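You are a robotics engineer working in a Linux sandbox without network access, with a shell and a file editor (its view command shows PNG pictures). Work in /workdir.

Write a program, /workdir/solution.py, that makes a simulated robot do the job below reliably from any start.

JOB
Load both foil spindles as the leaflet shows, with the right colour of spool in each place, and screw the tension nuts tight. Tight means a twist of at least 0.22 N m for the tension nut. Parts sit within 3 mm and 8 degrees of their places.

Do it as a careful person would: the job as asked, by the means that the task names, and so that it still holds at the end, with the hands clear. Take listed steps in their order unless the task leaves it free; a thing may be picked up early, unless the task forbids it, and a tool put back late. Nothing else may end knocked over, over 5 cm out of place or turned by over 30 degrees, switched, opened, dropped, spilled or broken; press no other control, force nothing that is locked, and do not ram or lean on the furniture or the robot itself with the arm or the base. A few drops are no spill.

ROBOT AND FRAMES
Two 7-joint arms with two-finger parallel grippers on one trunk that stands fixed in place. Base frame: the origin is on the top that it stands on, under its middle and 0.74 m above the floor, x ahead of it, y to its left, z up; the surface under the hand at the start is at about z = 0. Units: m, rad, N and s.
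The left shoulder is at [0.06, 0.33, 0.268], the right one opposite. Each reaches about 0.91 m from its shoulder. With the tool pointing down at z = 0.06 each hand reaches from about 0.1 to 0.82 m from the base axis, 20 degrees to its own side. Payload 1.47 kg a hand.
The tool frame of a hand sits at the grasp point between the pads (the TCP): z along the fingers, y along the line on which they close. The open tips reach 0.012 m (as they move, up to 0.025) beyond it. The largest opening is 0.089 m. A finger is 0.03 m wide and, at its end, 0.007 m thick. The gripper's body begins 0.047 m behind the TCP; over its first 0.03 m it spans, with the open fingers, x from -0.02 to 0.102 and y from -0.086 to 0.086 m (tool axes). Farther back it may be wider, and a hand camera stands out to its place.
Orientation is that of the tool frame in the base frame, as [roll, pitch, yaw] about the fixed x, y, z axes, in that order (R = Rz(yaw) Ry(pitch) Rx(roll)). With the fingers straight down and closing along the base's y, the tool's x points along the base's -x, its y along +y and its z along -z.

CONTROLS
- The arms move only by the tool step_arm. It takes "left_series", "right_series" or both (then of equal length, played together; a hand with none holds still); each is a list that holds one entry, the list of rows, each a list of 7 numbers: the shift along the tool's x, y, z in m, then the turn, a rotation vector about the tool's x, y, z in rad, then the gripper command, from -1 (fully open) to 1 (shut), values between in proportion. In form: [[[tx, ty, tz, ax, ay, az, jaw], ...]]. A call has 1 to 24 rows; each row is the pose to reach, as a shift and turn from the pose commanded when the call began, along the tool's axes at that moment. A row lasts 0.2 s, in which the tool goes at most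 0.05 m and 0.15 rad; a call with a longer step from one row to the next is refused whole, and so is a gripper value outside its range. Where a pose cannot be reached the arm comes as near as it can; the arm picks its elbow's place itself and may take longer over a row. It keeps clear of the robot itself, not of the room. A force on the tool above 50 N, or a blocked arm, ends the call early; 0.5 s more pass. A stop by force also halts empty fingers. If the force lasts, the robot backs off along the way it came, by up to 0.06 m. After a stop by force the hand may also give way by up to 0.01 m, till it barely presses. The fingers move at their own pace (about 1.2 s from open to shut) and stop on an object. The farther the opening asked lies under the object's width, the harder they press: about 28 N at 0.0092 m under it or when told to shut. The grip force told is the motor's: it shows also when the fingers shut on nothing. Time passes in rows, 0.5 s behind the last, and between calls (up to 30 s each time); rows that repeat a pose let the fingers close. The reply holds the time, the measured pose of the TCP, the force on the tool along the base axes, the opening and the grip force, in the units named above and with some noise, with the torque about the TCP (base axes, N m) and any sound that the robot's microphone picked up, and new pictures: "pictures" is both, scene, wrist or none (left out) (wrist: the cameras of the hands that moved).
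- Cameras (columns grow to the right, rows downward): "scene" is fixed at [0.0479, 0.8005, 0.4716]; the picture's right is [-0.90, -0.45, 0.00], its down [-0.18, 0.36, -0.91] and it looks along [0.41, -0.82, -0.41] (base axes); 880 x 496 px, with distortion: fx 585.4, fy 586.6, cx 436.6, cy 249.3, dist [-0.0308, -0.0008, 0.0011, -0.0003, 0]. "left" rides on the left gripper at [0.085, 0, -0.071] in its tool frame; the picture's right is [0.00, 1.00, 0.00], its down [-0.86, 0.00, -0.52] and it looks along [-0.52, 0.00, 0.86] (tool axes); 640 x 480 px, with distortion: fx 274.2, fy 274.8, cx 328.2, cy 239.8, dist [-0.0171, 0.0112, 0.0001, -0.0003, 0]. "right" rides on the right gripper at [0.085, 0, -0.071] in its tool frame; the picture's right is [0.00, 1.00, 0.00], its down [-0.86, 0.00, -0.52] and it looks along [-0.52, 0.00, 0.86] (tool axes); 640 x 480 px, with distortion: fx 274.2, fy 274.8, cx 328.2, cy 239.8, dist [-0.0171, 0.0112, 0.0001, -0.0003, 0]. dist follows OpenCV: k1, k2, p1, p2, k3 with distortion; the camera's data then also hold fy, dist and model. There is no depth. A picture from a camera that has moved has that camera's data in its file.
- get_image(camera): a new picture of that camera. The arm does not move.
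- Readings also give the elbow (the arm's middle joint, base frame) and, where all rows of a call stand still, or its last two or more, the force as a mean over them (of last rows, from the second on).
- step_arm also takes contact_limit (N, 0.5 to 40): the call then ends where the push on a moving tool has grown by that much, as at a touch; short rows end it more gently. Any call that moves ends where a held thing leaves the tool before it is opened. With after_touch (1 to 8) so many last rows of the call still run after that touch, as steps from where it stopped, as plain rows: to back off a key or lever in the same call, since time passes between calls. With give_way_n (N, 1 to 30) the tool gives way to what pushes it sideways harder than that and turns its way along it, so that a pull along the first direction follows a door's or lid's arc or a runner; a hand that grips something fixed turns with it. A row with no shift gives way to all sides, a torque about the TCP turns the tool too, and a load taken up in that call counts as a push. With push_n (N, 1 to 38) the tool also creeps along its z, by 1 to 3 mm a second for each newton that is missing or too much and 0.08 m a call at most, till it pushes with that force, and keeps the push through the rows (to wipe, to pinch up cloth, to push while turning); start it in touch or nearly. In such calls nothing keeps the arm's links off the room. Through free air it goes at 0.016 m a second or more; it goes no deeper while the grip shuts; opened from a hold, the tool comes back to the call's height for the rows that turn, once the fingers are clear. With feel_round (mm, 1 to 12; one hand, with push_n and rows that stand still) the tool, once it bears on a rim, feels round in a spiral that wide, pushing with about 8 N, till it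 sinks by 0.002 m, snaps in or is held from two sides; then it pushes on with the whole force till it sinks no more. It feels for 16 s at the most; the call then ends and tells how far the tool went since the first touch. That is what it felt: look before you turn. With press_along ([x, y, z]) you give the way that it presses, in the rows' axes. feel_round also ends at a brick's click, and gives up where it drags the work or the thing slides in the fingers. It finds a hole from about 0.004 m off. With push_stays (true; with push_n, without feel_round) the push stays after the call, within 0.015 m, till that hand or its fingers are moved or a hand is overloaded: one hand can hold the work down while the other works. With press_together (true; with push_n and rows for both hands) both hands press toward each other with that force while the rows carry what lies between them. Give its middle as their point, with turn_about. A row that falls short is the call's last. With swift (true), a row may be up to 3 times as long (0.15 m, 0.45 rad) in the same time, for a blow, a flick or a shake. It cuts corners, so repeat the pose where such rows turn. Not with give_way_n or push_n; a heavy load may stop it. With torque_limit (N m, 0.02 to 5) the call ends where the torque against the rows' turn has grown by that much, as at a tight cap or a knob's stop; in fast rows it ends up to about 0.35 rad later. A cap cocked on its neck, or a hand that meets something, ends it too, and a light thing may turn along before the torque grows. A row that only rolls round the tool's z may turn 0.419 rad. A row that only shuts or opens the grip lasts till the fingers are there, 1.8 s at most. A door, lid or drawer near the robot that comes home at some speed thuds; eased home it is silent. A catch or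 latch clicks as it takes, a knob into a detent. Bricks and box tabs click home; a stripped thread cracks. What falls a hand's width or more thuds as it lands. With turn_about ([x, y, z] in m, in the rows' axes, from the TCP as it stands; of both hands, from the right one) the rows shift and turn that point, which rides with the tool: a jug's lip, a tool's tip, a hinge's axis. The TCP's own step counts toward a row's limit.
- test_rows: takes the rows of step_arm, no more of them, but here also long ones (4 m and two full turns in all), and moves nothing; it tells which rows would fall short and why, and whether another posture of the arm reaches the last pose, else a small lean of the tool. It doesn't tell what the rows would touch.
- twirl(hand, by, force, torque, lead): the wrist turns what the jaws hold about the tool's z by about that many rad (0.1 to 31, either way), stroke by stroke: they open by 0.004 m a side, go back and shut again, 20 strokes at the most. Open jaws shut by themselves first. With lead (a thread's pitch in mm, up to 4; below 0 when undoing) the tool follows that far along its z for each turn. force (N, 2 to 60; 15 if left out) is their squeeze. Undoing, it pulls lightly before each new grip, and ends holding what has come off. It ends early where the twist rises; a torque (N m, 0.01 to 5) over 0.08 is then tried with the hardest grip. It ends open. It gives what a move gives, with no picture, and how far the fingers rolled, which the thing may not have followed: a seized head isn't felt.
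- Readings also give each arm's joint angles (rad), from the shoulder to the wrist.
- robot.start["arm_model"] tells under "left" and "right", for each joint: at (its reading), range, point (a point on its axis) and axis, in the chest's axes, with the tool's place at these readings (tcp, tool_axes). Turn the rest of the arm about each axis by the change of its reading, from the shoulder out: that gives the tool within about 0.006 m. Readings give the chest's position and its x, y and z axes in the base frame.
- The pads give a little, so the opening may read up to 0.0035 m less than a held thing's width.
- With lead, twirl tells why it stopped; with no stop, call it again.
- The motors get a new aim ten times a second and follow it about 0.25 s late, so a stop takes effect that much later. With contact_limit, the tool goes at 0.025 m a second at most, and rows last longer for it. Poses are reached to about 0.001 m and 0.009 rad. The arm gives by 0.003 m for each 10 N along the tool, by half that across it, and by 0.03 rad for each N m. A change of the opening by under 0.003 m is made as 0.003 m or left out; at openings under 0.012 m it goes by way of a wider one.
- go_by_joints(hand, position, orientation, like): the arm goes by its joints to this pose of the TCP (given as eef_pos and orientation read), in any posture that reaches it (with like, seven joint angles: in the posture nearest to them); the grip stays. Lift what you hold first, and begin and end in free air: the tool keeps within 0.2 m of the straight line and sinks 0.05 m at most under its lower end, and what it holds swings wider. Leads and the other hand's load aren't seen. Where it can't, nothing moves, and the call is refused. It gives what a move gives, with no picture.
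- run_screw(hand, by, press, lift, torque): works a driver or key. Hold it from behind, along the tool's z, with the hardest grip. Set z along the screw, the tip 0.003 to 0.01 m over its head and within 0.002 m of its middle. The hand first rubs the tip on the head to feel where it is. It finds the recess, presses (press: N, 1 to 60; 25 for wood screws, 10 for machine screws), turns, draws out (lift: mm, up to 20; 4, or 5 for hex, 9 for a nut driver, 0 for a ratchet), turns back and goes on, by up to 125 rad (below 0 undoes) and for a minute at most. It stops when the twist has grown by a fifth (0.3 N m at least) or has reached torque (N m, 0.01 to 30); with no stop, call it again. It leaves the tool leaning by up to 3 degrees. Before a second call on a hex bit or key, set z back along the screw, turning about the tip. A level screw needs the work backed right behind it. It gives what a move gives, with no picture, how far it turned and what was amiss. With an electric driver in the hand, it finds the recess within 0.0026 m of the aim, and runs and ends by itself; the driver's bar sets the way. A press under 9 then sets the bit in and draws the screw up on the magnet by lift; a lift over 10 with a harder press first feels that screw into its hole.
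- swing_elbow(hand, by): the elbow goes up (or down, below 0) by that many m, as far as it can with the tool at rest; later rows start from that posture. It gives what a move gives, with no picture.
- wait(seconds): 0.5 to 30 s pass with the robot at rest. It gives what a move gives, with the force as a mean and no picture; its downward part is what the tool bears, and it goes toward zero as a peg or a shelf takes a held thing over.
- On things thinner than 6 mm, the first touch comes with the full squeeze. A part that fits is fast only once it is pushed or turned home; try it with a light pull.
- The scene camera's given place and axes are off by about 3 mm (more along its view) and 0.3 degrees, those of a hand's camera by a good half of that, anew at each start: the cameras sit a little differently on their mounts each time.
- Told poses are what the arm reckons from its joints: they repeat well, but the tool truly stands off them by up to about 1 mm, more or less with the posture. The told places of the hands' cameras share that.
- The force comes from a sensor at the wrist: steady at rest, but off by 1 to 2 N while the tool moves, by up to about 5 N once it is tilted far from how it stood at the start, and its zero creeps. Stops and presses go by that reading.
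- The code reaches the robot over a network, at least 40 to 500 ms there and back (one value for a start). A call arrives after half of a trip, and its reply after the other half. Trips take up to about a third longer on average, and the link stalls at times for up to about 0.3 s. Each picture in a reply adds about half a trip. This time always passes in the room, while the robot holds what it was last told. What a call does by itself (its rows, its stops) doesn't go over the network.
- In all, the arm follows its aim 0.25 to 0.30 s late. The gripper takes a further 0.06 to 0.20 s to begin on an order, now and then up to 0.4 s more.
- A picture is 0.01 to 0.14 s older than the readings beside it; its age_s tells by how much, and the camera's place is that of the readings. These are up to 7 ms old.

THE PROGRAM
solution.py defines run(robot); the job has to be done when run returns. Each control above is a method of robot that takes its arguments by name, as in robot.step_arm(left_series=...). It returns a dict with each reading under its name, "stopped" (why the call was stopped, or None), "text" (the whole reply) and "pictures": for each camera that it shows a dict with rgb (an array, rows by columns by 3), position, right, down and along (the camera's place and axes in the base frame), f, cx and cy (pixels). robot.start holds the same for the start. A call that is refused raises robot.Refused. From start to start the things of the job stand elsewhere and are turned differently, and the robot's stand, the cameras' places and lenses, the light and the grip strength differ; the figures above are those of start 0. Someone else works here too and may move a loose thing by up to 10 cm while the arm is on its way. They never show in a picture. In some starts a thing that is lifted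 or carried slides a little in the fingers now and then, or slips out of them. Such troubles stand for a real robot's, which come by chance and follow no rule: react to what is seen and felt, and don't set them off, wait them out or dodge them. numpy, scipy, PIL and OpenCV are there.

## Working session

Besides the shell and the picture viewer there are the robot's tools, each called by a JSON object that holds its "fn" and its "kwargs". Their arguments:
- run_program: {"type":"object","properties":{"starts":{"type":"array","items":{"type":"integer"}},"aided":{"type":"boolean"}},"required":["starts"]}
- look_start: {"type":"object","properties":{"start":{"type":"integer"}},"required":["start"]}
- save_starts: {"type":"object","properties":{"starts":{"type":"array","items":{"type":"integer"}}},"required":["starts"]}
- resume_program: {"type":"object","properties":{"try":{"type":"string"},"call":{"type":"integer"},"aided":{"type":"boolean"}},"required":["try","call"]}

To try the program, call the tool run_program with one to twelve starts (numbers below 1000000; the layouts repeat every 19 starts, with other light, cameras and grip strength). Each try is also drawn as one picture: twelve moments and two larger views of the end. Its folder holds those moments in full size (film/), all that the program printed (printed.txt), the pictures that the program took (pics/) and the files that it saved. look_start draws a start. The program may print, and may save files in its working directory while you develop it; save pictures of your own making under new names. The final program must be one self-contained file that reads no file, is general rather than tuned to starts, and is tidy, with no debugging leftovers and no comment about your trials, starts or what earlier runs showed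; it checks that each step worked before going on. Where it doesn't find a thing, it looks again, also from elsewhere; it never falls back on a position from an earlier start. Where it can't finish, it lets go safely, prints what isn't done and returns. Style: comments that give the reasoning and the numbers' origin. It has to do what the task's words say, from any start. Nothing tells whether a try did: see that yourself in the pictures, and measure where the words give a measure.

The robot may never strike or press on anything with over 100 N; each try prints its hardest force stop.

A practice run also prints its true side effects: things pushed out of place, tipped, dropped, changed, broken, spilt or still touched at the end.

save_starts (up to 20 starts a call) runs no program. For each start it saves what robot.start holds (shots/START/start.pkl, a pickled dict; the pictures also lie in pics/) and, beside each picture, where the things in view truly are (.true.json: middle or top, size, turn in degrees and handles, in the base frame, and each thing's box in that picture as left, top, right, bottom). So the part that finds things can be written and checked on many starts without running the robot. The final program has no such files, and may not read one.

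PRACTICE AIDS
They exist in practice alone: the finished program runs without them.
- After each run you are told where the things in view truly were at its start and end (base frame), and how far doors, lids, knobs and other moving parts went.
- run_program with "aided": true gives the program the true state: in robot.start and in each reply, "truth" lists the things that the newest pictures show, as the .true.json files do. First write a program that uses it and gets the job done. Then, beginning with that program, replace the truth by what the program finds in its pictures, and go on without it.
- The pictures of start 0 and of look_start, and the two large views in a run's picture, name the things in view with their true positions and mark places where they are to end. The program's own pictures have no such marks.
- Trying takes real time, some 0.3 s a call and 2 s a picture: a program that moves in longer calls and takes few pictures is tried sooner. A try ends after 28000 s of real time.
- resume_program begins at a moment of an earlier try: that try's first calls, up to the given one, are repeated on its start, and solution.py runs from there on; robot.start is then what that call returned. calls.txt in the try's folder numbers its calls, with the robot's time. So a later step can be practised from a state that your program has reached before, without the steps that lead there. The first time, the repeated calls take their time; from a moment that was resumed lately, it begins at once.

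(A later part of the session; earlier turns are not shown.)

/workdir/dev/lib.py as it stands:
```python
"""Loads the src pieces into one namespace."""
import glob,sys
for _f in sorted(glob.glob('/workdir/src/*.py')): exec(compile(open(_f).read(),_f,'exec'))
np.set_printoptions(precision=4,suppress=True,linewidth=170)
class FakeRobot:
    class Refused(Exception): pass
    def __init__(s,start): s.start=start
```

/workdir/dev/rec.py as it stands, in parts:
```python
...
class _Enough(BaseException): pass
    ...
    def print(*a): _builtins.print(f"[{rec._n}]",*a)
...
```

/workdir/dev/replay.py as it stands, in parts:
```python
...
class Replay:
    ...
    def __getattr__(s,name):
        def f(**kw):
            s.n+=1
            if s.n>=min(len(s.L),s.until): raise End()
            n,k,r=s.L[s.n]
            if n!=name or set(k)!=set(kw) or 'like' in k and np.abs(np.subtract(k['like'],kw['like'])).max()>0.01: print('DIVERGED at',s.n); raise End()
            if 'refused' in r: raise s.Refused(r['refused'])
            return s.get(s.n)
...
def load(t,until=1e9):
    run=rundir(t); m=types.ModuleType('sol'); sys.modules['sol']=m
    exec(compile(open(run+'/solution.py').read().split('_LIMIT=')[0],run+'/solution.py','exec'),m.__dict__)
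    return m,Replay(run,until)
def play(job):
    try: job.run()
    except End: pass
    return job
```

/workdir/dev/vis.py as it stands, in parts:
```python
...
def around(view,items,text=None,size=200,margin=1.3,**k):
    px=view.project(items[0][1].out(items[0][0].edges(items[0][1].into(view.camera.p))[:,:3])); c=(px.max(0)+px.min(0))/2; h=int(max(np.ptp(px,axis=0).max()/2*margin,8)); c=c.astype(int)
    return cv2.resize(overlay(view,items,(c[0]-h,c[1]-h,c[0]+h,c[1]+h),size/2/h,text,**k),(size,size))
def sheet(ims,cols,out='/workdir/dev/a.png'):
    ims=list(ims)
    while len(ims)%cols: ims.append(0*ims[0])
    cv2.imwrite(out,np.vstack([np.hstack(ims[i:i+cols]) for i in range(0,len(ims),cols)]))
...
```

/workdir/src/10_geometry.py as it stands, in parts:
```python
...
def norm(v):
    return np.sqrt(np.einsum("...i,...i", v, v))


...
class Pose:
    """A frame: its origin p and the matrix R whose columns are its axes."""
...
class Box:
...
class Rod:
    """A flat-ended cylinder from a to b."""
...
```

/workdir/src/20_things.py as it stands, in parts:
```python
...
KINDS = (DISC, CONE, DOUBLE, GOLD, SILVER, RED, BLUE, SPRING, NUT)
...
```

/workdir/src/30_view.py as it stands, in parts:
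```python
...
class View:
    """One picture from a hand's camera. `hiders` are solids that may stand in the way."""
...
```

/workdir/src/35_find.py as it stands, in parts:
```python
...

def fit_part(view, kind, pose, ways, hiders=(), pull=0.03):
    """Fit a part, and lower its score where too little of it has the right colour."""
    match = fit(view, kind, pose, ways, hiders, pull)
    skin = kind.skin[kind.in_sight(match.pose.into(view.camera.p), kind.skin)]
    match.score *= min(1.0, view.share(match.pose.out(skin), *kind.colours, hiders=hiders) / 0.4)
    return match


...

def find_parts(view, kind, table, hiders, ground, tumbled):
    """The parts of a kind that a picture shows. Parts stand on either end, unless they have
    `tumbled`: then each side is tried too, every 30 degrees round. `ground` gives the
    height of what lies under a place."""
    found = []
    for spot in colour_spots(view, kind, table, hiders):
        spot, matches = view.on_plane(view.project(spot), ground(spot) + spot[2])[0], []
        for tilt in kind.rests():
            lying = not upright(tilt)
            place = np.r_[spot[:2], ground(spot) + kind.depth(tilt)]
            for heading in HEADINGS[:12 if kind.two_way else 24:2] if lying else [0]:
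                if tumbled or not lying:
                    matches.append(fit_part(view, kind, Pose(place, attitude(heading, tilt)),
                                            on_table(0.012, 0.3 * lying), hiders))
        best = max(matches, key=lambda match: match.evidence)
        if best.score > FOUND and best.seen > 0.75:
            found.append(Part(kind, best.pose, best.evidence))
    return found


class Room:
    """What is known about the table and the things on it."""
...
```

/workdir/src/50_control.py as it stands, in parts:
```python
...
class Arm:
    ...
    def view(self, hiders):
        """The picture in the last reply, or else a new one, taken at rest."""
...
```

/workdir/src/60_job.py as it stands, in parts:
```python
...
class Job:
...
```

{"fn": "run_program", "kwargs": {"starts": [76,77,78,85,86,93], "aided": true}}

```text
start 76: the program ran to its end; ended at 621 s after 236 calls; force stops 3, the hardest at 50 N; side effects: none; picture: runs/015_start76/film.png
truly, at the start (base frame, m): 
truly, at the end (base frame, m): 
[72] end cone on the left spindle: the end cone on the left spindle is not to be seen in its place
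[100] end cone on the left spindle: the end cone sticks 17 mm over its seat
[114] end cone on the left spindle: the end cone sticks 17 mm over its seat
[124] end cone on the left spindle: the end cone sticks 35 mm over its seat
[135] end cone on the left spindle: the end cone sticks 17 mm over its seat
[147] end cone on the left spindle: the end cone sticks 17 mm over its seat
[161] end cone on the left spindle: the end cone sticks 17 mm over its seat
[174] end cone on the left spindle: the end cone sticks 17 mm over its seat
[186] end cone on the left spindle: the end cone sticks 17 mm over its seat
[196] end cone on the left spindle: the end cone sticks 34 mm over its seat
[206] end cone on the left spindle: the end cone sticks 35 mm over its seat
[218] end cone on the left spindle: the end cone sticks 17 mm over its seat
[218] Stopping: gave up on the end cone on the left spindle. Not done: end cone on the left spindle, end cone on the right spindle, gold spool on the left spindle, blue spool on the right spindle, double cone on the left spindle, double cone on the right spindle, red spool on the left spindle, silver spool on the right spindle, end cone on the left spindle, end cone on the right spindle, tension spring on the left spindle, tension spring on the right spindle, tension nut on the left spindle, tension nut on the right spindle.

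start 77: the program ran to its end; ended at 771 s after 333 calls; force stops 5, the hardest at 99 N; side effects: none; picture: runs/015_start77/film.png
truly, at the start (base frame, m): spindle stand middle [0.219, 0.065, 0.085], turned -158.0 degrees; end cone middle [-0.02, 0.211, 0.011], turned 89.0 degrees; wide foil spool middle [0.263, -0.205, 0.025], turned 15.0 degrees; double cone middle [0.319, 0.402, 0.017], turned 122.0 degrees; narrow foil spool middle [0.231, 0.342, 0.015], turned 119.0 degrees; end cone middle [0.209, 0.266, 0.011], turned -97.0 degrees; tension spring middle [0.316, 0.33, 0.01], turned 169.0 degrees; brake disc middle [0.424, -0.017, 0.005], turned 24.0 degrees; end cone middle [0.172, -0.123, 0.011], turned -82.0 degrees; narrow foil spool middle [0.361, -0.25, 0.015], turned -59.0 degrees; double cone middle [0.022, -0.12, 0.017], turned -119.0 degrees; wide foil spool middle [0.28, 0.218, 0.025], turned -172.0 degrees; end cone middle [0.039, -0.233, 0.011], turned -84.0 degrees; tension spring middle [0.253, -0.106, 0.01], turned 0.0 degrees; tension nut middle [0.199, 0.2, 0.008], turned 179.0 degrees; tension nut middle [0.184, -0.239, 0.008], turned -24.0 degrees
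truly, at the end (base frame, m): spindle stand middle [0.219, 0.065, 0.085], turned -159.0 degrees; brake disc middle [0.161, 0.043, 0.021], turned -46.0 degrees; end cone middle [-0.02, 0.211, 0.011], turned 89.0 degrees; wide foil spool middle [0.263, -0.205, 0.025], turned 15.0 degrees; double cone middle [0.319, 0.402, 0.017], turned 122.0 degrees; narrow foil spool middle [0.231, 0.342, 0.015], turned 119.0 degrees; end cone middle [0.209, 0.266, 0.011], turned -97.0 degrees; tension spring middle [0.316, 0.33, 0.01], turned 169.0 degrees; brake disc middle [0.276, 0.087, 0.021], turned 88.0 degrees; end cone middle [0.172, -0.123, 0.011], turned -82.0 degrees; narrow foil spool middle [0.361, -0.25, 0.015], turned -59.0 degrees; double cone middle [0.022, -0.12, 0.017], turned -119.0 degrees; wide foil spool middle [0.28, 0.218, 0.025], turned -172.0 degrees; end cone middle [0.039, -0.233, 0.011], turned -84.0 degrees; tension spring middle [0.253, -0.106, 0.01], turned 0.0 degrees; tension nut middle [0.199, 0.2, 0.008], turned 179.0 degrees
[51] brake disc on the left spindle: the brake disc needs another grip
[79] brake disc on the right spindle: the brake disc is no longer between the fingers
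[84] brake disc on the right spindle: the brake disc is no longer between the fingers
[89] brake disc on the right spindle: the brake disc is no longer between the fingers
[113] brake disc on the right spindle: the brake disc on the right spindle is not to be seen in its place
[160] brake disc on the right spindle: no brake disc is to be seen
[201] brake disc on the right spindle: no brake disc is to be seen
[247] brake disc on the right spindle: no brake disc is to be seen
[278] brake disc on the right spindle: stopped (left hand): the force on the tool passed its limit at 50 N (the readings are from after the stop); the commanded pose is now the measured one
[294] brake disc on the right spindle: stopped (left hand): the force on the tool passed its limit at 50 N (the readings are from after the stop); the commanded pose is now the measured one
[310] brake disc on the right spindle: stopped (left hand): the force on the tool passed its limit at 58 N (the readings are from after the stop); the commanded pose is now the measured one
[328] brake disc on the right spindle: stopped (left hand): the force on the tool passed its limit at 99 N (the readings are from after the stop); the commanded pose is now the measured one
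[329] brake disc on the right spindle: stopped (left hand): the force on the tool passed its limit at 50 N (the readings are from after the stop); the commanded pose is now the measured one
[329] Stopping: gave up on the brake disc on the right spindle. Not done: brake disc on the right spindle, end cone on the left spindle, end cone on the right spindle, gold spool on the left spindle, blue spool on the right spindle, double cone on the left spindle, double cone on the right spindle, red spool on the left spindle, silver spool on the right spindle, end cone on the left spindle, end cone on the right spindle, tension spring on the left spindle, tension spring on the right spindle, tension nut on the left spindle, tension nut on the right spindle.

start 78: the program ran to its end; ended at 786 s after 381 calls; force stops 0; side effects: none; picture: runs/015_start78/film.png
truly, at the start (base frame, m): spindle stand middle [0.444, -0.035, 0.085], turned -86.0 degrees; brake disc middle [0.36, 0.343, 0.005], turned -30.0 degrees; end cone middle [0.159, 0.043, 0.011], turned -55.0 degrees; wide foil spool middle [0.553, -0.209, 0.025], turned 108.0 degrees; double cone middle [0.291, 0.084, 0.017], turned -24.0 degrees; narrow foil spool middle [0.311, 0.211, 0.015], turned -163.0 degrees; end cone middle [0.217, 0.179, 0.011], turned -72.0 degrees; tension spring middle [0.415, 0.173, 0.01], turned 36.0 degrees; brake disc middle [0.325, 0.015, 0.005], turned -164.0 degrees; end cone middle [0.358, -0.284, 0.011], turned -9.0 degrees; narrow foil spool middle [0.429, -0.238, 0.015], turned -19.0 degrees; double cone middle [0.497, -0.325, 0.017], turned -152.0 degrees; wide foil spool middle [0.576, 0.052, 0.025], turned 17.0 degrees; end cone middle [0.241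, -0.261, 0.011], turned -93.0 degrees; tension spring middle [0.203, -0.338, 0.01], turned -94.0 degrees; tension nut middle [0.257, 0.368, 0.008], turned 121.0 degrees
truly, at the end (base frame, m): spindle stand middle [0.443, -0.036, 0.085], turned -86.0 degrees; brake disc middle [0.438, 0.026, 0.021], turned -134.0 degrees; end cone middle [0.447, -0.098, 0.037], turned -134.0 degrees; wide foil spool middle [0.438, 0.026, 0.061], turned 153.0 degrees; double cone middle [0.438, 0.025, 0.091], turned -25.0 degrees; narrow foil spool middle [0.438, 0.026, 0.111], turned -161.0 degrees; end cone middle [0.447, -0.098, 0.125], turned -86.0 degrees; tension spring middle [0.447, -0.098, 0.146], turned 6.0 degrees; brake disc middle [0.447, -0.098, 0.021], turned 28.0 degrees; end cone middle [0.438, 0.026, 0.037], turned 31.0 degrees; narrow foil spool middle [0.447, -0.098, 0.051], turned -18.0 degrees; double cone middle [0.446, -0.098, 0.071], turned -167.0 degrees; wide foil spool middle [0.446, -0.098, 0.101], turned 46.0 degrees; end cone middle [0.438, 0.026, 0.125], turned -131.0 degrees; tension spring middle [0.439, 0.026, 0.146], turned -109.0 degrees; tension nut middle [0.438, 0.026, 0.164], turned 79.0 degrees
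[24] brake disc on the left spindle: the brake disc needs another grip
[36] brake disc on the left spindle: the brake disc needs another grip
[65] brake disc on the right spindle: the left arm did not reach its posture
[162] double cone on the left spindle: the double cone needs another grip
[286] tension nut on the left spindle: the tension nut is no longer between the fingers
[300] tension nut on the left spindle: the stand was not where it had been
[326] turned 38.438002455613464
[340] tension nut on the right spindle: the tension nut is no longer between the fingers
[373] turned 38.34140787914848

start 85: the program ran to its end; ended at 893 s after 399 calls; force stops 1, the hardest at 50 N; side effects: none; picture: runs/015_start85/film.png
truly, at the start (base frame, m): 
truly, at the end (base frame, m): spindle stand middle [0.469, 0.002, 0.085], turned -29.0 degrees; brake disc middle [0.415, 0.033, 0.021], turned 107.0 degrees; end cone middle [0.416, 0.032, 0.037], turned -16.0 degrees; wide foil spool middle [0.416, 0.032, 0.061], turned -12.0 degrees; double cone middle [0.523, -0.028, 0.071], turned -97.0 degrees; narrow foil spool middle [0.415, 0.033, 0.111], turned -5.0 degrees; end cone middle [0.415, 0.032, 0.125], turned -67.0 degrees; tension spring middle [0.524, -0.027, 0.146], turned 71.0 degrees; brake disc middle [0.524, -0.028, 0.021], turned 76.0 degrees; end cone middle [0.524, -0.027, 0.037], turned -88.0 degrees; narrow foil spool middle [0.523, -0.027, 0.051], turned 36.0 degrees; double cone middle [0.415, 0.032, 0.091], turned -18.0 degrees; wide foil spool middle [0.523, -0.028, 0.101], turned -141.0 degrees; end cone middle [0.524, -0.028, 0.125], turned -157.0 degrees; tension spring middle [0.415, 0.032, 0.146], turned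 19.0 degrees; tension nut middle [0.524, -0.027, 0.164], turned -37.0 degrees
[48] brake disc on the right spindle: the brake disc needs another grip
[156] double cone on the left spindle: the double cone needs another grip
[236] end cone on the right spindle: the end cone is no longer between the fingers
[240] end cone on the right spindle: the end cone is not as it was seen before
[244] end cone on the right spindle: the end cone is not as it was seen before
[296] tension nut on the left spindle: the tension nut is not as it was seen before
[329] turned 38.431802653510196
[392] turned 40.483402940738785

start 86: the program ran to its end; ended at 259 s after 126 calls; force stops 0; side effects: spindle brake0 is still touched; picture: runs/015_start86/film.png
truly, at the start (base frame, m): spindle stand middle [0.231, -0.129, 0.085], turned -138.0 degrees; brake disc middle [0.137, -0.078, 0.005], turned -1.0 degrees; end cone middle [0.17, 0.036, 0.011], turned 161.0 degrees; wide foil spool middle [0.25, -0.403, 0.025], turned -38.0 degrees; double cone middle [0.218, 0.163, 0.017], turned -76.0 degrees; narrow foil spool middle [0.393, 0.137, 0.015], turned -121.0 degrees; end cone middle [0.353, 0.206, 0.011], turned -160.0 degrees; tension spring middle [0.101, 0.134, 0.01], turned 129.0 degrees; end cone middle [0.062, 0.084, 0.011], turned 139.0 degrees; narrow foil spool middle [0.037, -0.196, 0.015], turned 81.0 degrees; double cone middle [-0.135, -0.344, 0.017], turned -56.0 degrees; wide foil spool middle [0.323, 0.081, 0.025], turned 67.0 degrees; tension spring middle [-0.134, -0.015, 0.01], turned -112.0 degrees; tension nut middle [0.489, 0.232, 0.008], turned 21.0 degrees; tension nut middle [-0.082, -0.288, 0.008], turned -149.0 degrees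; spindle leaflet middle [0.61, 0.011, 0.133], turned -134.0 degrees
truly, at the end (base frame, m): spindle stand middle [0.231, -0.129, 0.085], turned -138.0 degrees; brake disc middle [0.149, -0.102, 0.321], turned 57.0 degrees; end cone middle [0.17, 0.036, 0.011], turned 161.0 degrees; wide foil spool middle [0.25, -0.403, 0.025], turned -38.0 degrees; double cone middle [0.218, 0.163, 0.017], turned -76.0 degrees; narrow foil spool middle [0.393, 0.137, 0.015], turned -121.0 degrees; end cone middle [0.353, 0.206, 0.011], turned -160.0 degrees; tension spring middle [0.101, 0.134, 0.01], turned 129.0 degrees; brake disc middle [0.277, -0.087, 0.021], turned 146.0 degrees; end cone middle [0.062, 0.084, 0.011], turned 139.0 degrees; narrow foil spool middle [0.037, -0.196, 0.015], turned 81.0 degrees; double cone middle [-0.135, -0.344, 0.017], turned -56.0 degrees; wide foil spool middle [0.323, 0.081, 0.025], turned 67.0 degrees; end cone middle [-0.138, -0.109, 0.011], turned -121.0 degrees; tension nut middle [0.489, 0.232, 0.008], turned 21.0 degrees; tension nut middle [-0.082, -0.288, 0.008], turned -149.0 degrees
[70] brake disc on the right spindle: the stand was not where it had been
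[76] brake disc on the right spindle: the stand was not where it had been
[87] brake disc on the right spindle: the stand was not where it had been
[92] brake disc on the right spindle: the stand was not where it had been
[97] brake disc on the right spindle: the stand was not where it had been
[103] brake disc on the right spindle: the stand was not where it had been
[109] brake disc on the right spindle: the stand was not where it had been
[115] brake disc on the right spindle: the stand was not where it had been
[120] brake disc on the right spindle: the stand was not where it had been
[126] brake disc on the right spindle: the stand was not where it had been
[126] brake disc on the right spindle: no free way for the right arm
[126] brake disc on the right spindle: no free way for the right arm
[126] Stopping: gave up on the brake disc on the right spindle. Not done: brake disc on the right spindle, end cone on the left spindle, end cone on the right spindle, gold spool on the left spindle, blue spool on the right spindle, double cone on the left spindle, double cone on the right spindle, red spool on the left spindle, silver spool on the right spindle, end cone on the left spindle, end cone on the right spindle, tension spring on the left spindle, tension spring on the right spindle, tension nut on the left spindle, tension nut on the right spindle.
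[126] While clearing the right hand: no free way for the right arm

start 93: the program ran to its end; ended at 359 s after 141 calls; force stops 0; side effects: none; picture: runs/015_start93/film.png
truly, at the start (base frame, m): spindle stand middle [0.198, -0.172, 0.085], turned 0.0 degrees; brake disc middle [0.243, -0.022, 0.005], turned 104.0 degrees; end cone middle [0.214, 0.072, 0.011], turned 96.0 degrees; wide foil spool middle [0.391, -0.217, 0.025], turned -136.0 degrees; double cone middle [0.169, 0.252, 0.017], turned -166.0 degrees; narrow foil spool middle [0.374, 0.285, 0.015], turned 2.0 degrees; end cone middle [0.292, 0.275, 0.011], turned -81.0 degrees; tension spring middle [0.419, -0.002, 0.01], turned -164.0 degrees; brake disc middle [0.345, -0.042, 0.005], turned -7.0 degrees; end cone middle [0.487, -0.343, 0.011], turned -114.0 degrees; narrow foil spool middle [0.378, -0.317, 0.015], turned -60.0 degrees; double cone middle [0.339, -0.454, 0.017], turned 68.0 degrees; wide foil spool middle [0.3, 0.078, 0.025], turned -64.0 degrees; end cone middle [0.255, -0.376, 0.011], turned -67.0 degrees; tension spring middle [0.358, -0.392, 0.01], turned -109.0 degrees; tension nut middle [0.38, 0.185, 0.008], turned -13.0 degrees
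truly, at the end (base frame, m): spindle stand middle [0.195, -0.173, 0.085], turned 0.0 degrees; brake disc middle [0.257, -0.172, 0.021], turned 91.0 degrees; end cone middle [0.257, -0.172, 0.037], turned 91.0 degrees; wide foil spool middle [0.391, -0.217, 0.025], turned -136.0 degrees; double cone middle [0.169, 0.252, 0.017], turned -166.0 degrees; narrow foil spool middle [0.374, 0.285, 0.015], turned 2.0 degrees; end cone middle [0.292, 0.275, 0.011], turned -81.0 degrees; tension spring middle [0.419, -0.002, 0.01], turned -164.0 degrees; brake disc middle [0.133, -0.173, 0.021], turned 61.0 degrees; end cone middle [0.133, -0.172, 0.037], turned 1.0 degrees; narrow foil spool middle [0.378, -0.317, 0.015], turned -60.0 degrees; double cone middle [0.339, -0.454, 0.017], turned 68.0 degrees; wide foil spool middle [0.3, 0.078, 0.025], turned -64.0 degrees; end cone middle [0.145, 0.136, 0.021], turned 75.0 degrees; tension spring middle [0.358, -0.392, 0.01], turned -109.0 degrees; tension nut middle [0.38, 0.185, 0.008], turned -13.0 degrees
[49] brake disc on the left spindle: the brake disc is no longer between the fingers
[54] brake disc on the left spindle: the brake disc is no longer between the fingers
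[125] end cone on the right spindle: the end cone on the right spindle is not to be seen in its place
[139] end cone on the right spindle: the end cone needs another grip
[141] end cone on the right spindle: no free way for the left arm
[141] end cone on the right spindle: no free way for the left arm
[141] end cone on the right spindle: no free way for the left arm
[141] end cone on the right spindle: no free way for the left arm
[141] end cone on the right spindle: no free way for the left arm
[141] end cone on the right spindle: no free way for the left arm
[141] end cone on the right spindle: no free way for the left arm
[141] end cone on the right spindle: no free way for the left arm
[141] end cone on the right spindle: no free way for the left arm
[141] end cone on the right spindle: no free way for the left arm
[141] Stopping: gave up on the end cone on the right spindle. Not done: end cone on the right spindle, gold spool on the left spindle, blue spool on the right spindle, double cone on the left spindle, double cone on the right spindle, red spool on the left spindle, silver spool on the right spindle, end cone on the left spindle, end cone on the right spindle, tension spring on the left spindle, tension spring on the right spindle, tension nut on the left spindle, tension nut on the right spindle.
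```

```bash
cd /workdir && for s in 76 77 85; do echo == $s; python3 dev/show.py 015/$s 1 999 | grep -B2 "passed its limit" | cut -c1-150; done
```

```text
== 76
91 224s st l [430.9 -61.1 89.7] w40.8 F[-1.6 4.0 -7.0] 
92 225s stC l [431.2 -61.3 90.5] w40.8 F[-2.9 4.4 -4.2] stopped in row 3 (left hand): contact
93 227s stF l [431.2 -61.7 87.7] w40.8 F[-0.5 1.2 -1.6] the left tool went since the first touch: [-0.0003 -0.0002 -0.0028] | stops so far: 1 the hard
94 228s stC l [431.6 -61.8 83.1] w40.8 F[-0.5 -0.2 -0.3] stops so far: 2 the hardest at 50 N | stopped in row 3 (left hand): the force on the tool pas
--
107 257s st l [432.8 -61.9 95.7] w40.8 F[2.2 -2.5 -1.8] stops so far: 2 the hardest at 50 N
108 258s stC l [432.8 -61.8 95.3] w40.8 F[1.7 -0.8 -0.4] stops so far: 2 the hardest at 50 N | stopped in row 3 (left hand): contact
109 271s stF l [432.2 -62.1 90.8] w40.8 F[0.4 0.1 -1.1] the left tool went since the first touch: [-0.0006 -0.0004 -0.0044] | stops so far: 3 the hard
== 77
276 645s go r [215.1 -128.6 340.5] w56.0 F[0.0 -0.1 0.7] dq0.06 head pan tilt: [0.243 1.112]
277 646s stP r [215.1 -128.7 340.5] w56.0 F[-0.2 0.0 0.7] head pan tilt: [0.243 1.112]
278 650s go l [496.4 95.5 379.6] w56.0 F[-0.4 0.6 0.3] dq0.29 head pan tilt: [0.243 1.112] | stops so far: 1 the hardest at 50 N | stopped (left hand)
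--
292 679s go l [359.4 482.4 339.7] w56.0 F[-0.5 0.0 -0.7] dq0.02 head pan tilt: [0.243 1.112] | stops so far: 1 the hardest at 50 N
293 680s stP l [359.5 482.6 339.8] w56.0 F[-0.4 0.0 -0.5] head pan tilt: [0.243 1.112] | stops so far: 1 the hardest at 50 N
294 682s go l [529.6 478.6 382.2] w55.5 F[-4.6 -2.6 -0.7] dq0.43 head pan tilt: [0.243 1.112] | stops so far: 2 the hardest at 50 N | stopped (left ha
--
308 720s go l [351.1 417.2 340.0] w56.0 F[0.0 -0.3 -0.5] dq0.01 head pan tilt: [0.243 1.112] | stops so far: 2 the hardest at 50 N
309 721s stP l [351.2 416.7 340.2] w56.0 F[0.1 -0.2 -0.5] head pan tilt: [0.243 1.112] | stops so far: 2 the hardest at 50 N
310 725s go l [540.6 329.6 329.5] w56.0 F[-0.8 0.0 -0.9] dq1.20 head pan tilt: [0.243 1.112] | stops so far: 3 the hardest at 58 N | stopped (left han
--
326 758s go l [278.5 439.1 735.6] w56.0 F[-0.3 0.3 -1.0] dq0.02 head pan tilt: [0.243 1.112] | stops so far: 3 the hardest at 58 N
327 760s go l [475.8 535.8 574.1] w56.0 F[-0.3 0.3 -0.7] dq0.03 head pan tilt: [0.243 1.112] | stops so far: 3 the hardest at 58 N
328 761s go l [550.3 504.9 501.8] w55.5 F[-11.1 -3.1 -0.5] dq0.35 head pan tilt: [0.243 1.112] | stops so far: 4 the hardest at 99 N | stopped (left h
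329 762s go l [550.7 504.9 501.5] w52.5 F[-0.5 -0.3 -0.1] dq2.98 head pan tilt: [0.243 1.112] | stops so far: 5 the hardest at 99 N | stopped (left ha
== 85
29 59s stC r [413.8 26.8 95.7] w37.5 F[-0.7 -0.6 0.1] stopped in row 3 (right hand): contact
30 65s stF r [413.4 25.4 84.4] w36.7 F[-0.5 -1.1 -1.3] the right tool went since the first touch: [-0.0003 -0.0014 -0.011] | stopped in row 2 (right h
31 66s stC r [413.6 25.8 81.8] w36.7 F[-0.4 -0.1 -0.6] stops so far: 1 the hardest at 50 N | stopped in row 3 (right hand): the force on the tool pass
```

View /workdir/runs/015_start78/film.png

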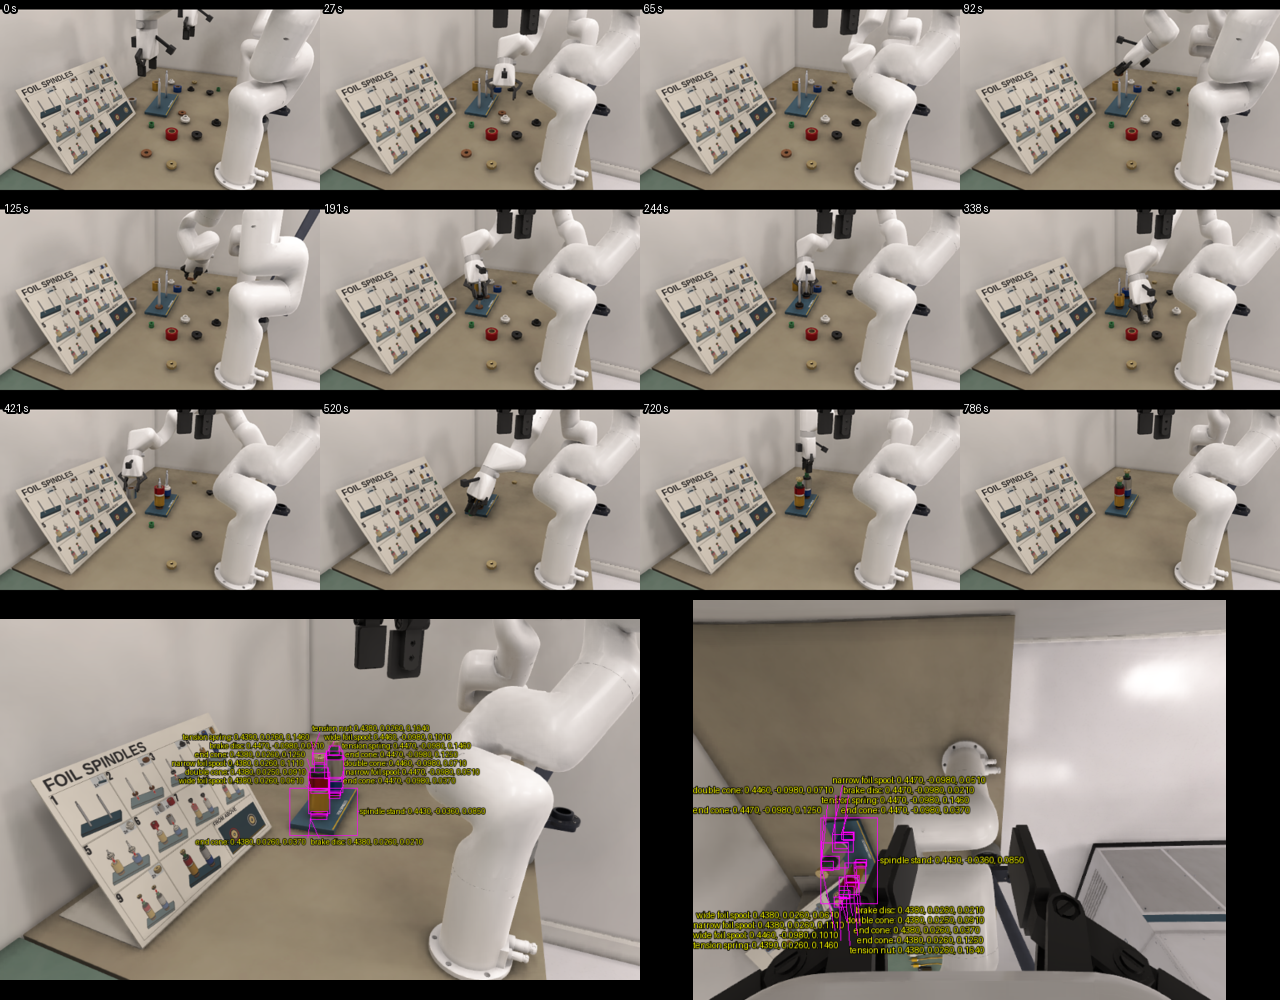

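```bash
cd /workdir/dev && cat > collect.py <<'E'
"""collect.py RUN/START...: replays and stores the close-up fits in /tmp/fits/RUN_START.pkl."""
from replay import *
import pickle,io,contextlib
os.makedirs('/tmp/fits',exist_ok=True)
def P(p): return (p.p,p.R)
def S(s): return ('Rod',s.a,s.b,s.radius) if hasattr(s,'radius') else ('Box',P(s.pose),s.half)
for t in sys.argv[1:]:
    m,rob=load(t); rows=[]; boxes=[]
    def wrapf(name):
        old=getattr(m,name)
        def f(view,shape,pose,ways,hiders=(),*a,**k):
            r=old(view,shape,pose,ways,hiders,*a,**k); fr=sys._getframe(1)
            while fr.f_code.co_name.startswith('<'): fr=fr.f_back
            who=fr.f_code.co_name
            if who not in('fit_part','find_parts','locate','view'):
                rows.append(dict(t=t,n=rob.n,who=who,shape=getattr(shape,'name',None) or shape.__name__,guess=P(pose),pose=P(r.pose),score=r.score,seen=r.seen,ways=ways,hiders=[S(s) for s in hiders],vh=[S(s) for s in view.hiders],cam=P(view.camera),pic=view.pic))
            return r
        setattr(m,name,f)
    wrapf('fit'); wrapf('fit_part')
    init=m.View.__init__
    def vinit(s,picture,*a,**k): init(s,picture,*a,**k); s.pic={**{k:v for k,v in picture.items() if k!='rgb'},'file':rob.idx[picture['sum']]}
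    m.View.__init__=vinit
    watch=m.Room.watch
    def w(s,view):
        watch(s,view); b=s.table.box
        boxes.append(dict(t=t,n=rob.n,who=sys._getframe(1).f_code.co_name,box=(P(b.pose),b.half),vh=[S(x) for x in view.hiders],cam=P(view.camera),pic=view.pic,fix=[x.pose and P(x.pose) for x in s.fixtures.values()],loose=[(p.kind.name,P(p.pose),p.evidence) for p in s.loose]))
    m.Room.watch=w
    with contextlib.redirect_stdout(io.StringIO()) as o: play(m.Job(rob))
    pickle.dump((rows,boxes),open('/tmp/fits/'+t.replace('/','_')+'.pkl','wb')); print(t,rob.n,len(rob.L),len(rows),len(boxes),'DIVERGED' in o.getvalue())
E
cat > fits.py <<'E'
from vis import *
import pickle
SH={k.name:k for k in KINDS}; SH.update(Stand=Stand,Stud=Stud)
def solid(s): return Rod(*s[1:]) if s[0]=='Rod' else Box(Pose(*s[1]),s[2])
def mkview(r): return View({**r['pic'],'rgb':cv2.imread(r['pic']['file'])[...,::-1]},Pose(*r['cam']),[solid(s) for s in r['vh']])
def fits(pat='*',k=0): return [r for f in sorted(glob.glob('/tmp/fits/'+pat+'.pkl')) for r in pickle.load(open(f,'rb'))[k]]
def crop(r,size=200,margin=1.6,pose=None,text=None,**k):
    d=(r['pose'][0]-r['guess'][0])*1e3
    return around(mkview(r),[(SH[r['shape']],pose or Pose(*r['pose']),None,[solid(s) for s in r['hiders']])],text or '%s:%d %.2f %s'%(r['t'][4:],r['n'],r['score'],' '.join('%.0f'%x for x in d)),size=size,margin=margin,**k)
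E
(python3 collect.py 015/76 015/77 015/86 & python3 collect.py 015/78 015/85 015/93; wait) 2>&1 | tail; cat > t.py <<'E'
from fits import *
R=fits()
for key in sorted({(r['who'],r['shape']) for r in R}):
    X=[r for r in R if (r['who'],r['shape'])==key and (key[0]!='look' or len(r['ways'])==2)]
    print(key,len(X),np.percentile([r['score'] for r in X],[0,10,50,100]).round(2),'seen',np.percentile([r['seen'] for r in X],[0,50]).round(2),'off',np.percentile([norm(r['pose'][0]-r['guess'][0])*1e3 for r in X],[50,90,100]).round(1))
E
python3 t.py
```

```text
015/78 381 382 154 31 False
015/85 399 400 141 38 False
015/93 141 142 38 22 False
015/76 236 237 83 11 False
015/77 333 334 23 73 False
015/86 126 127 89 21 False
('find_tip', 'Stud') 53 [0.   0.4  0.5  0.71] seen [0. 1.] off [1.1 1.9 2.2]
('look', 'blue spool') 2 [0.7  0.71 0.72 0.74] seen [0.95 0.95] off [0.2 0.2 0.3]
('look', 'brake disc') 35 [0.1  0.34 0.59 0.75] seen [0.79 0.81] off [0.1 0.4 1.3]
('look', 'double cone') 6 [0.17 0.31 0.46 0.51] seen [0.93 0.94] off [0.1 0.2 0.3]
('look', 'end cone') 24 [0.46 0.5  0.51 0.6 ] seen [0.85 0.93] off [0.1 0.2 0.7]
('look', 'gold spool') 2 [0.5  0.52 0.64 0.77] seen [0.93 0.94] off [0.3 0.5 0.5]
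('look', 'red spool') 2 [0.25 0.3  0.49 0.73] seen [0.94 0.94] off [0.3 0.5 0.6]
('look', 'silver spool') 2 [0.7  0.71 0.73 0.75] seen [0.93 0.94] off [0.1 0.1 0.1]
('look', 'tension nut') 6 [0.25 0.26 0.31 0.67] seen [0.85 0.88] off [0.4 1.2 1.7]
('look', 'tension spring') 4 [0.53 0.54 0.57 0.59] seen [0.69 0.93] off [0.1 0.2 0.2]
('measure_stand', 'Stand') 121 [0.51 0.58 0.63 0.82] seen [0.07 0.72] off [0.9 2.4 4.8]
('pick', 'blue spool') 2 [0.75 0.75 0.77 0.78] seen [1. 1.] off [0.3 0.3 0.4]
('pick', 'brake disc') 21 [0.17 0.23 0.62 0.7 ] seen [1. 1.] off [0.3 2.4 3.1]
('pick', 'double cone') 6 [0.43 0.47 0.53 0.55] seen [1. 1.] off [0.3 0.4 0.5]
('pick', 'end cone') 14 [0.   0.39 0.57 0.66] seen [1. 1.] off [0.3 2.2 2.5]
('pick', 'gold spool') 2 [0.74 0.75 0.77 0.8 ] seen [1. 1.] off [0.2 0.2 0.2]
('pick', 'red spool') 2 [0.77 0.77 0.78 0.79] seen [1. 1.] off [0.4 0.5 0.5]
('pick', 'silver spool') 2 [0.7  0.71 0.73 0.75] seen [1. 1.] off [0.2 0.3 0.3]
('pick', 'tension nut') 6 [0.25 0.27 0.31 0.54] seen [1. 1.] off [0.5 0.7 0.8]
('pick', 'tension spring') 4 [0.55 0.59 0.7  0.73] seen [1. 1.] off [0.3 0.4 0.4]
('screw', 'tension nut') 4 [0.46 0.51 0.64 0.65] seen [1. 1.] off [1.9 3.4 4. ]
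('seated', 'blue spool') 2 [0.74 0.74 0.76 0.78] seen [0.82 0.83] off [2.  2.4 2.5]
('seated', 'brake disc') 11 [0.   0.69 0.78 0.88] seen [0.   0.71] off [1.6 2.1 2.4]
('seated', 'double cone') 4 [0.5  0.52 0.57 0.57] seen [0.78 0.79] off [2.4 3.4 3.8]
('seated', 'end cone') 11 [0.26 0.52 0.62 0.74] seen [0.49 0.8 ] off [3.4 6.1 8. ]
('seated', 'gold spool') 2 [0.69 0.7  0.7  0.71] seen [0.85 0.85] off [1.7 1.9 2. ]
('seated', 'red spool') 2 [0.76 0.76 0.77 0.79] seen [0.91 0.92] off [1.6 1.9 2. ]
('seated', 'silver spool') 2 [0.65 0.66 0.68 0.7 ] seen [0.92 0.93] off [1.8 1.9 1.9]
('seated', 'tension nut') 4 [0.45 0.45 0.49 0.63] seen [1. 1.] off [1.8 2.5 2.8]
('seated', 'tension spring') 4 [0.58 0.61 0.71 0.73] seen [0.76 0.8 ] off [2.5 2.9 2.9]
```

```bash
cd /workdir/dev && rm -f a.png; cat > t.py <<'E'
from fits import *
R=fits()
X=[r for r in R if r['who'] in('pick','seated','find_tip') and (r['score']<0.36 or r['who']=='seated' and norm(r['pose'][0]-r['guess'][0])>.005) or r['who']=='look' and len(r['ways'])==2 and r['score']<0.3]
print([(r['who'],r['shape'][-5:]) for r in X])
ims=[]
for r in X:
    try: ims.append(crop(r,size=210))
    except Exception as e: print('err',r['t'],r['n'])
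sheet(ims[:30],6)
E
python3 t.py
```

```text
[('seated', ' cone'), ('pick', ' disc'), ('pick', ' disc'), ('pick', ' disc'), ('pick', ' disc'), ('look', ' disc'), ('seated', ' disc'), ('look', 'spool'), ('pick', 'n nut'), ('look', 'n nut'), ('look', 'n nut'), ('pick', 'n nut'), ('pick', 'n nut'), ('look', ' cone'), ('find_tip', 'Stud'), ('find_tip', 'Stud'), ('pick', ' cone'), ('pick', 'n nut'), ('look', 'n nut'), ('look', ' disc'), ('look', ' disc'), ('look', ' disc'), ('pick', ' disc'), ('pick', ' disc'), ('find_tip', 'Stud'), ('seated', ' cone'), ('seated', ' cone'), ('pick', ' cone')]
```

View /workdir/dev/a.png

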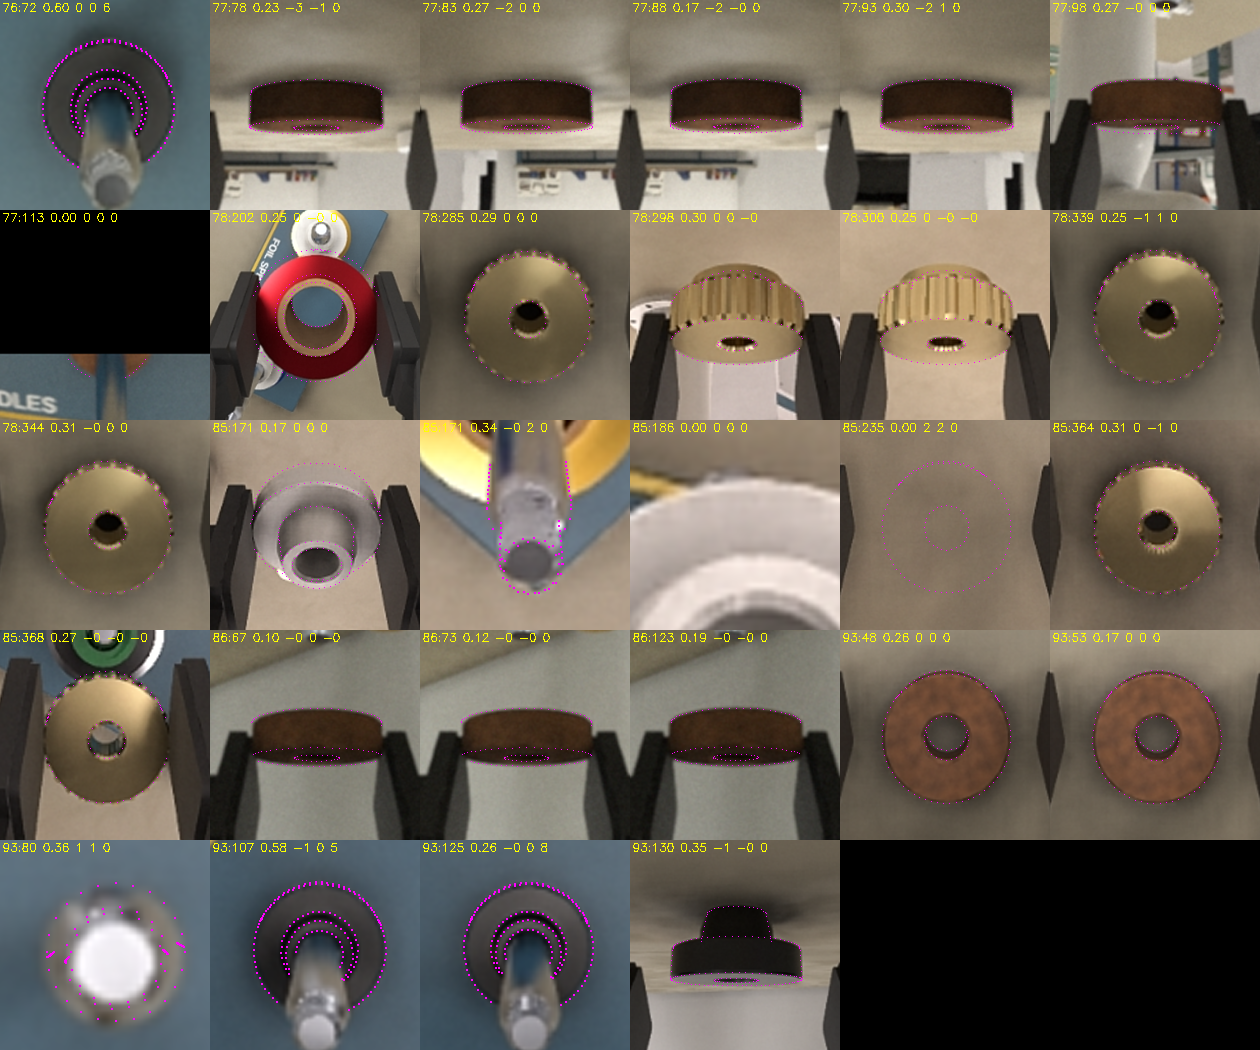

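```bash
cd /workdir/dev && python3 show.py 015/85 18 34 | cut -c1-200; cat > t.py <<'E'
from fits import *
for t in ('77','78','85','86','93','76'):
  last=None
  for b in fits('015_'+t,1):
    (p,R),h=b['box']; yaw=np.degrees(np.arctan2(R[1,0],R[0,0])); c=p@R; s=(round(yaw,1),*np.r_[c[:2]-h[:2],c[:2]+h[:2]].round(2))
    if last is None or np.abs(np.subtract(s,last)[1:]).max()>0.025: print(t,b['n'],*s); last=s
E
python3 t.py; rm -f a.png; cp ../runs/015_start77/pics/000_scene.png a.png
```

```text
18 40s stCP r [289.4 160.8 29.6] w55.9 F[-1.9 -1.1 0.4] 
19 41s st r [289.3 160.9 29.9] w37.5 F[-1.9 -1.1 0.4] 
20 43s st r [289.2 160.8 89.6] w37.5 F[-1.8 -1.1 0.2] 
21 44s go r [336.7 105.9 181.3] w37.5 F[-1.8 -1.1 -0.3] dq0.03 
22 46s go r [419.6 -4.1 241.9] w37.5 F[-0.8 -1.3 0.0] dq0.02 
23 47s go r [414.3 -1.1 213.4] w37.5 F[-0.9 -1.3 0.0] dq0.02 
24 48s stP r [414.3 -1.2 213.6] w37.5 F[-0.8 -1.3 0.0] 
25 50s st r [413.7 28.2 207.7] w37.5 F[-1.0 -1.4 0.1] 
26 51s st r [414.6 27.0 204.5] w37.5 F[-0.9 -1.4 0.2] 
27 57s stC r [414.4 27.4 96.3] w37.5 F[-1.1 -2.5 -0.5] stopped in row 24 (right hand): contact
28 58s st r [413.9 27.0 97.1] w37.5 F[-0.3 0.3 0.2] 
29 59s stC r [413.8 26.8 95.7] w37.5 F[-0.7 -0.6 0.1] stopped in row 3 (right hand): contact
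30 65s stF r [413.4 25.4 84.4] w36.7 F[-0.5 -1.1 -1.3] the right tool went since the first touch: [-0.0003 -0.0014 -0.011] | stopped in row 2 (right hand): it sank and bears again or is held from two 
31 66s stC r [413.6 25.8 81.8] w36.7 F[-0.4 -0.1 -0.6] stops so far: 1 the hardest at 50 N | stopped in row 3 (right hand): the force on the tool passed its limit at 50 N (the readings are from after 
32 67s st r [413.6 25.8 81.9] w36.7 F[-0.5 0.1 -0.6] stops so far: 1 the hardest at 50 N
33 69s stC r [414.0 26.0 59.8] w36.7 F[-0.9 -1.2 0.1] stops so far: 1 the hardest at 50 N
34 70s st r [413.9 26.0 59.8] w55.9 F[-0.9 -1.2 0.2] stops so far: 1 the hardest at 50 N
77 0 1.0 0.33 0.16 0.54 0.62
77 0 0.0 0.35 -0.58 0.59 0.11
77 2 0.0 -0.19 -0.59 0.59 0.11
77 12 0.0 -0.2 -0.59 0.59 0.31
77 28 0.0 -0.2 -0.59 0.59 0.62
77 277 0.0 -0.33 -0.67 0.77 0.62
77 288 0.0 -0.33 -0.73 0.97 0.62
78 0 0.0 0.29 -0.38 0.74 0.58
78 0 0.0 0.21 -0.64 0.74 0.58
78 2 0.0 0.09 -0.64 0.74 0.58
78 4 0.0 0.01 -0.64 0.74 0.58
78 6 0.0 -0.04 -0.64 0.74 0.58
85 0 -1.0 0.23 -0.34 0.74 0.68
85 0 -1.0 0.21 -0.53 0.74 0.68
85 2 0.0 0.04 -0.54 0.74 0.67
85 4 0.0 -0.05 -0.54 0.74 0.67
86 0 44.0 0.15 -0.43 0.67 0.17
86 0 -45.0 -0.16 -0.12 0.54 0.67
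86 2 -45.0 -0.16 -0.5 0.54 0.67
86 8 -45.0 -0.24 -0.54 0.54 0.67
93 0 0.0 0.32 -0.4 0.7 0.38
93 0 -0.5 0.27 -0.68 0.7 0.38
93 2 0.0 -0.1 -0.69 0.7 0.38
76 0 -2.0 0.28 -0.15 0.48 0.54
76 0 -1.5 0.27 -0.67 0.71 0.53
76 2 0.0 -0.1 -0.69 0.7 0.52
```

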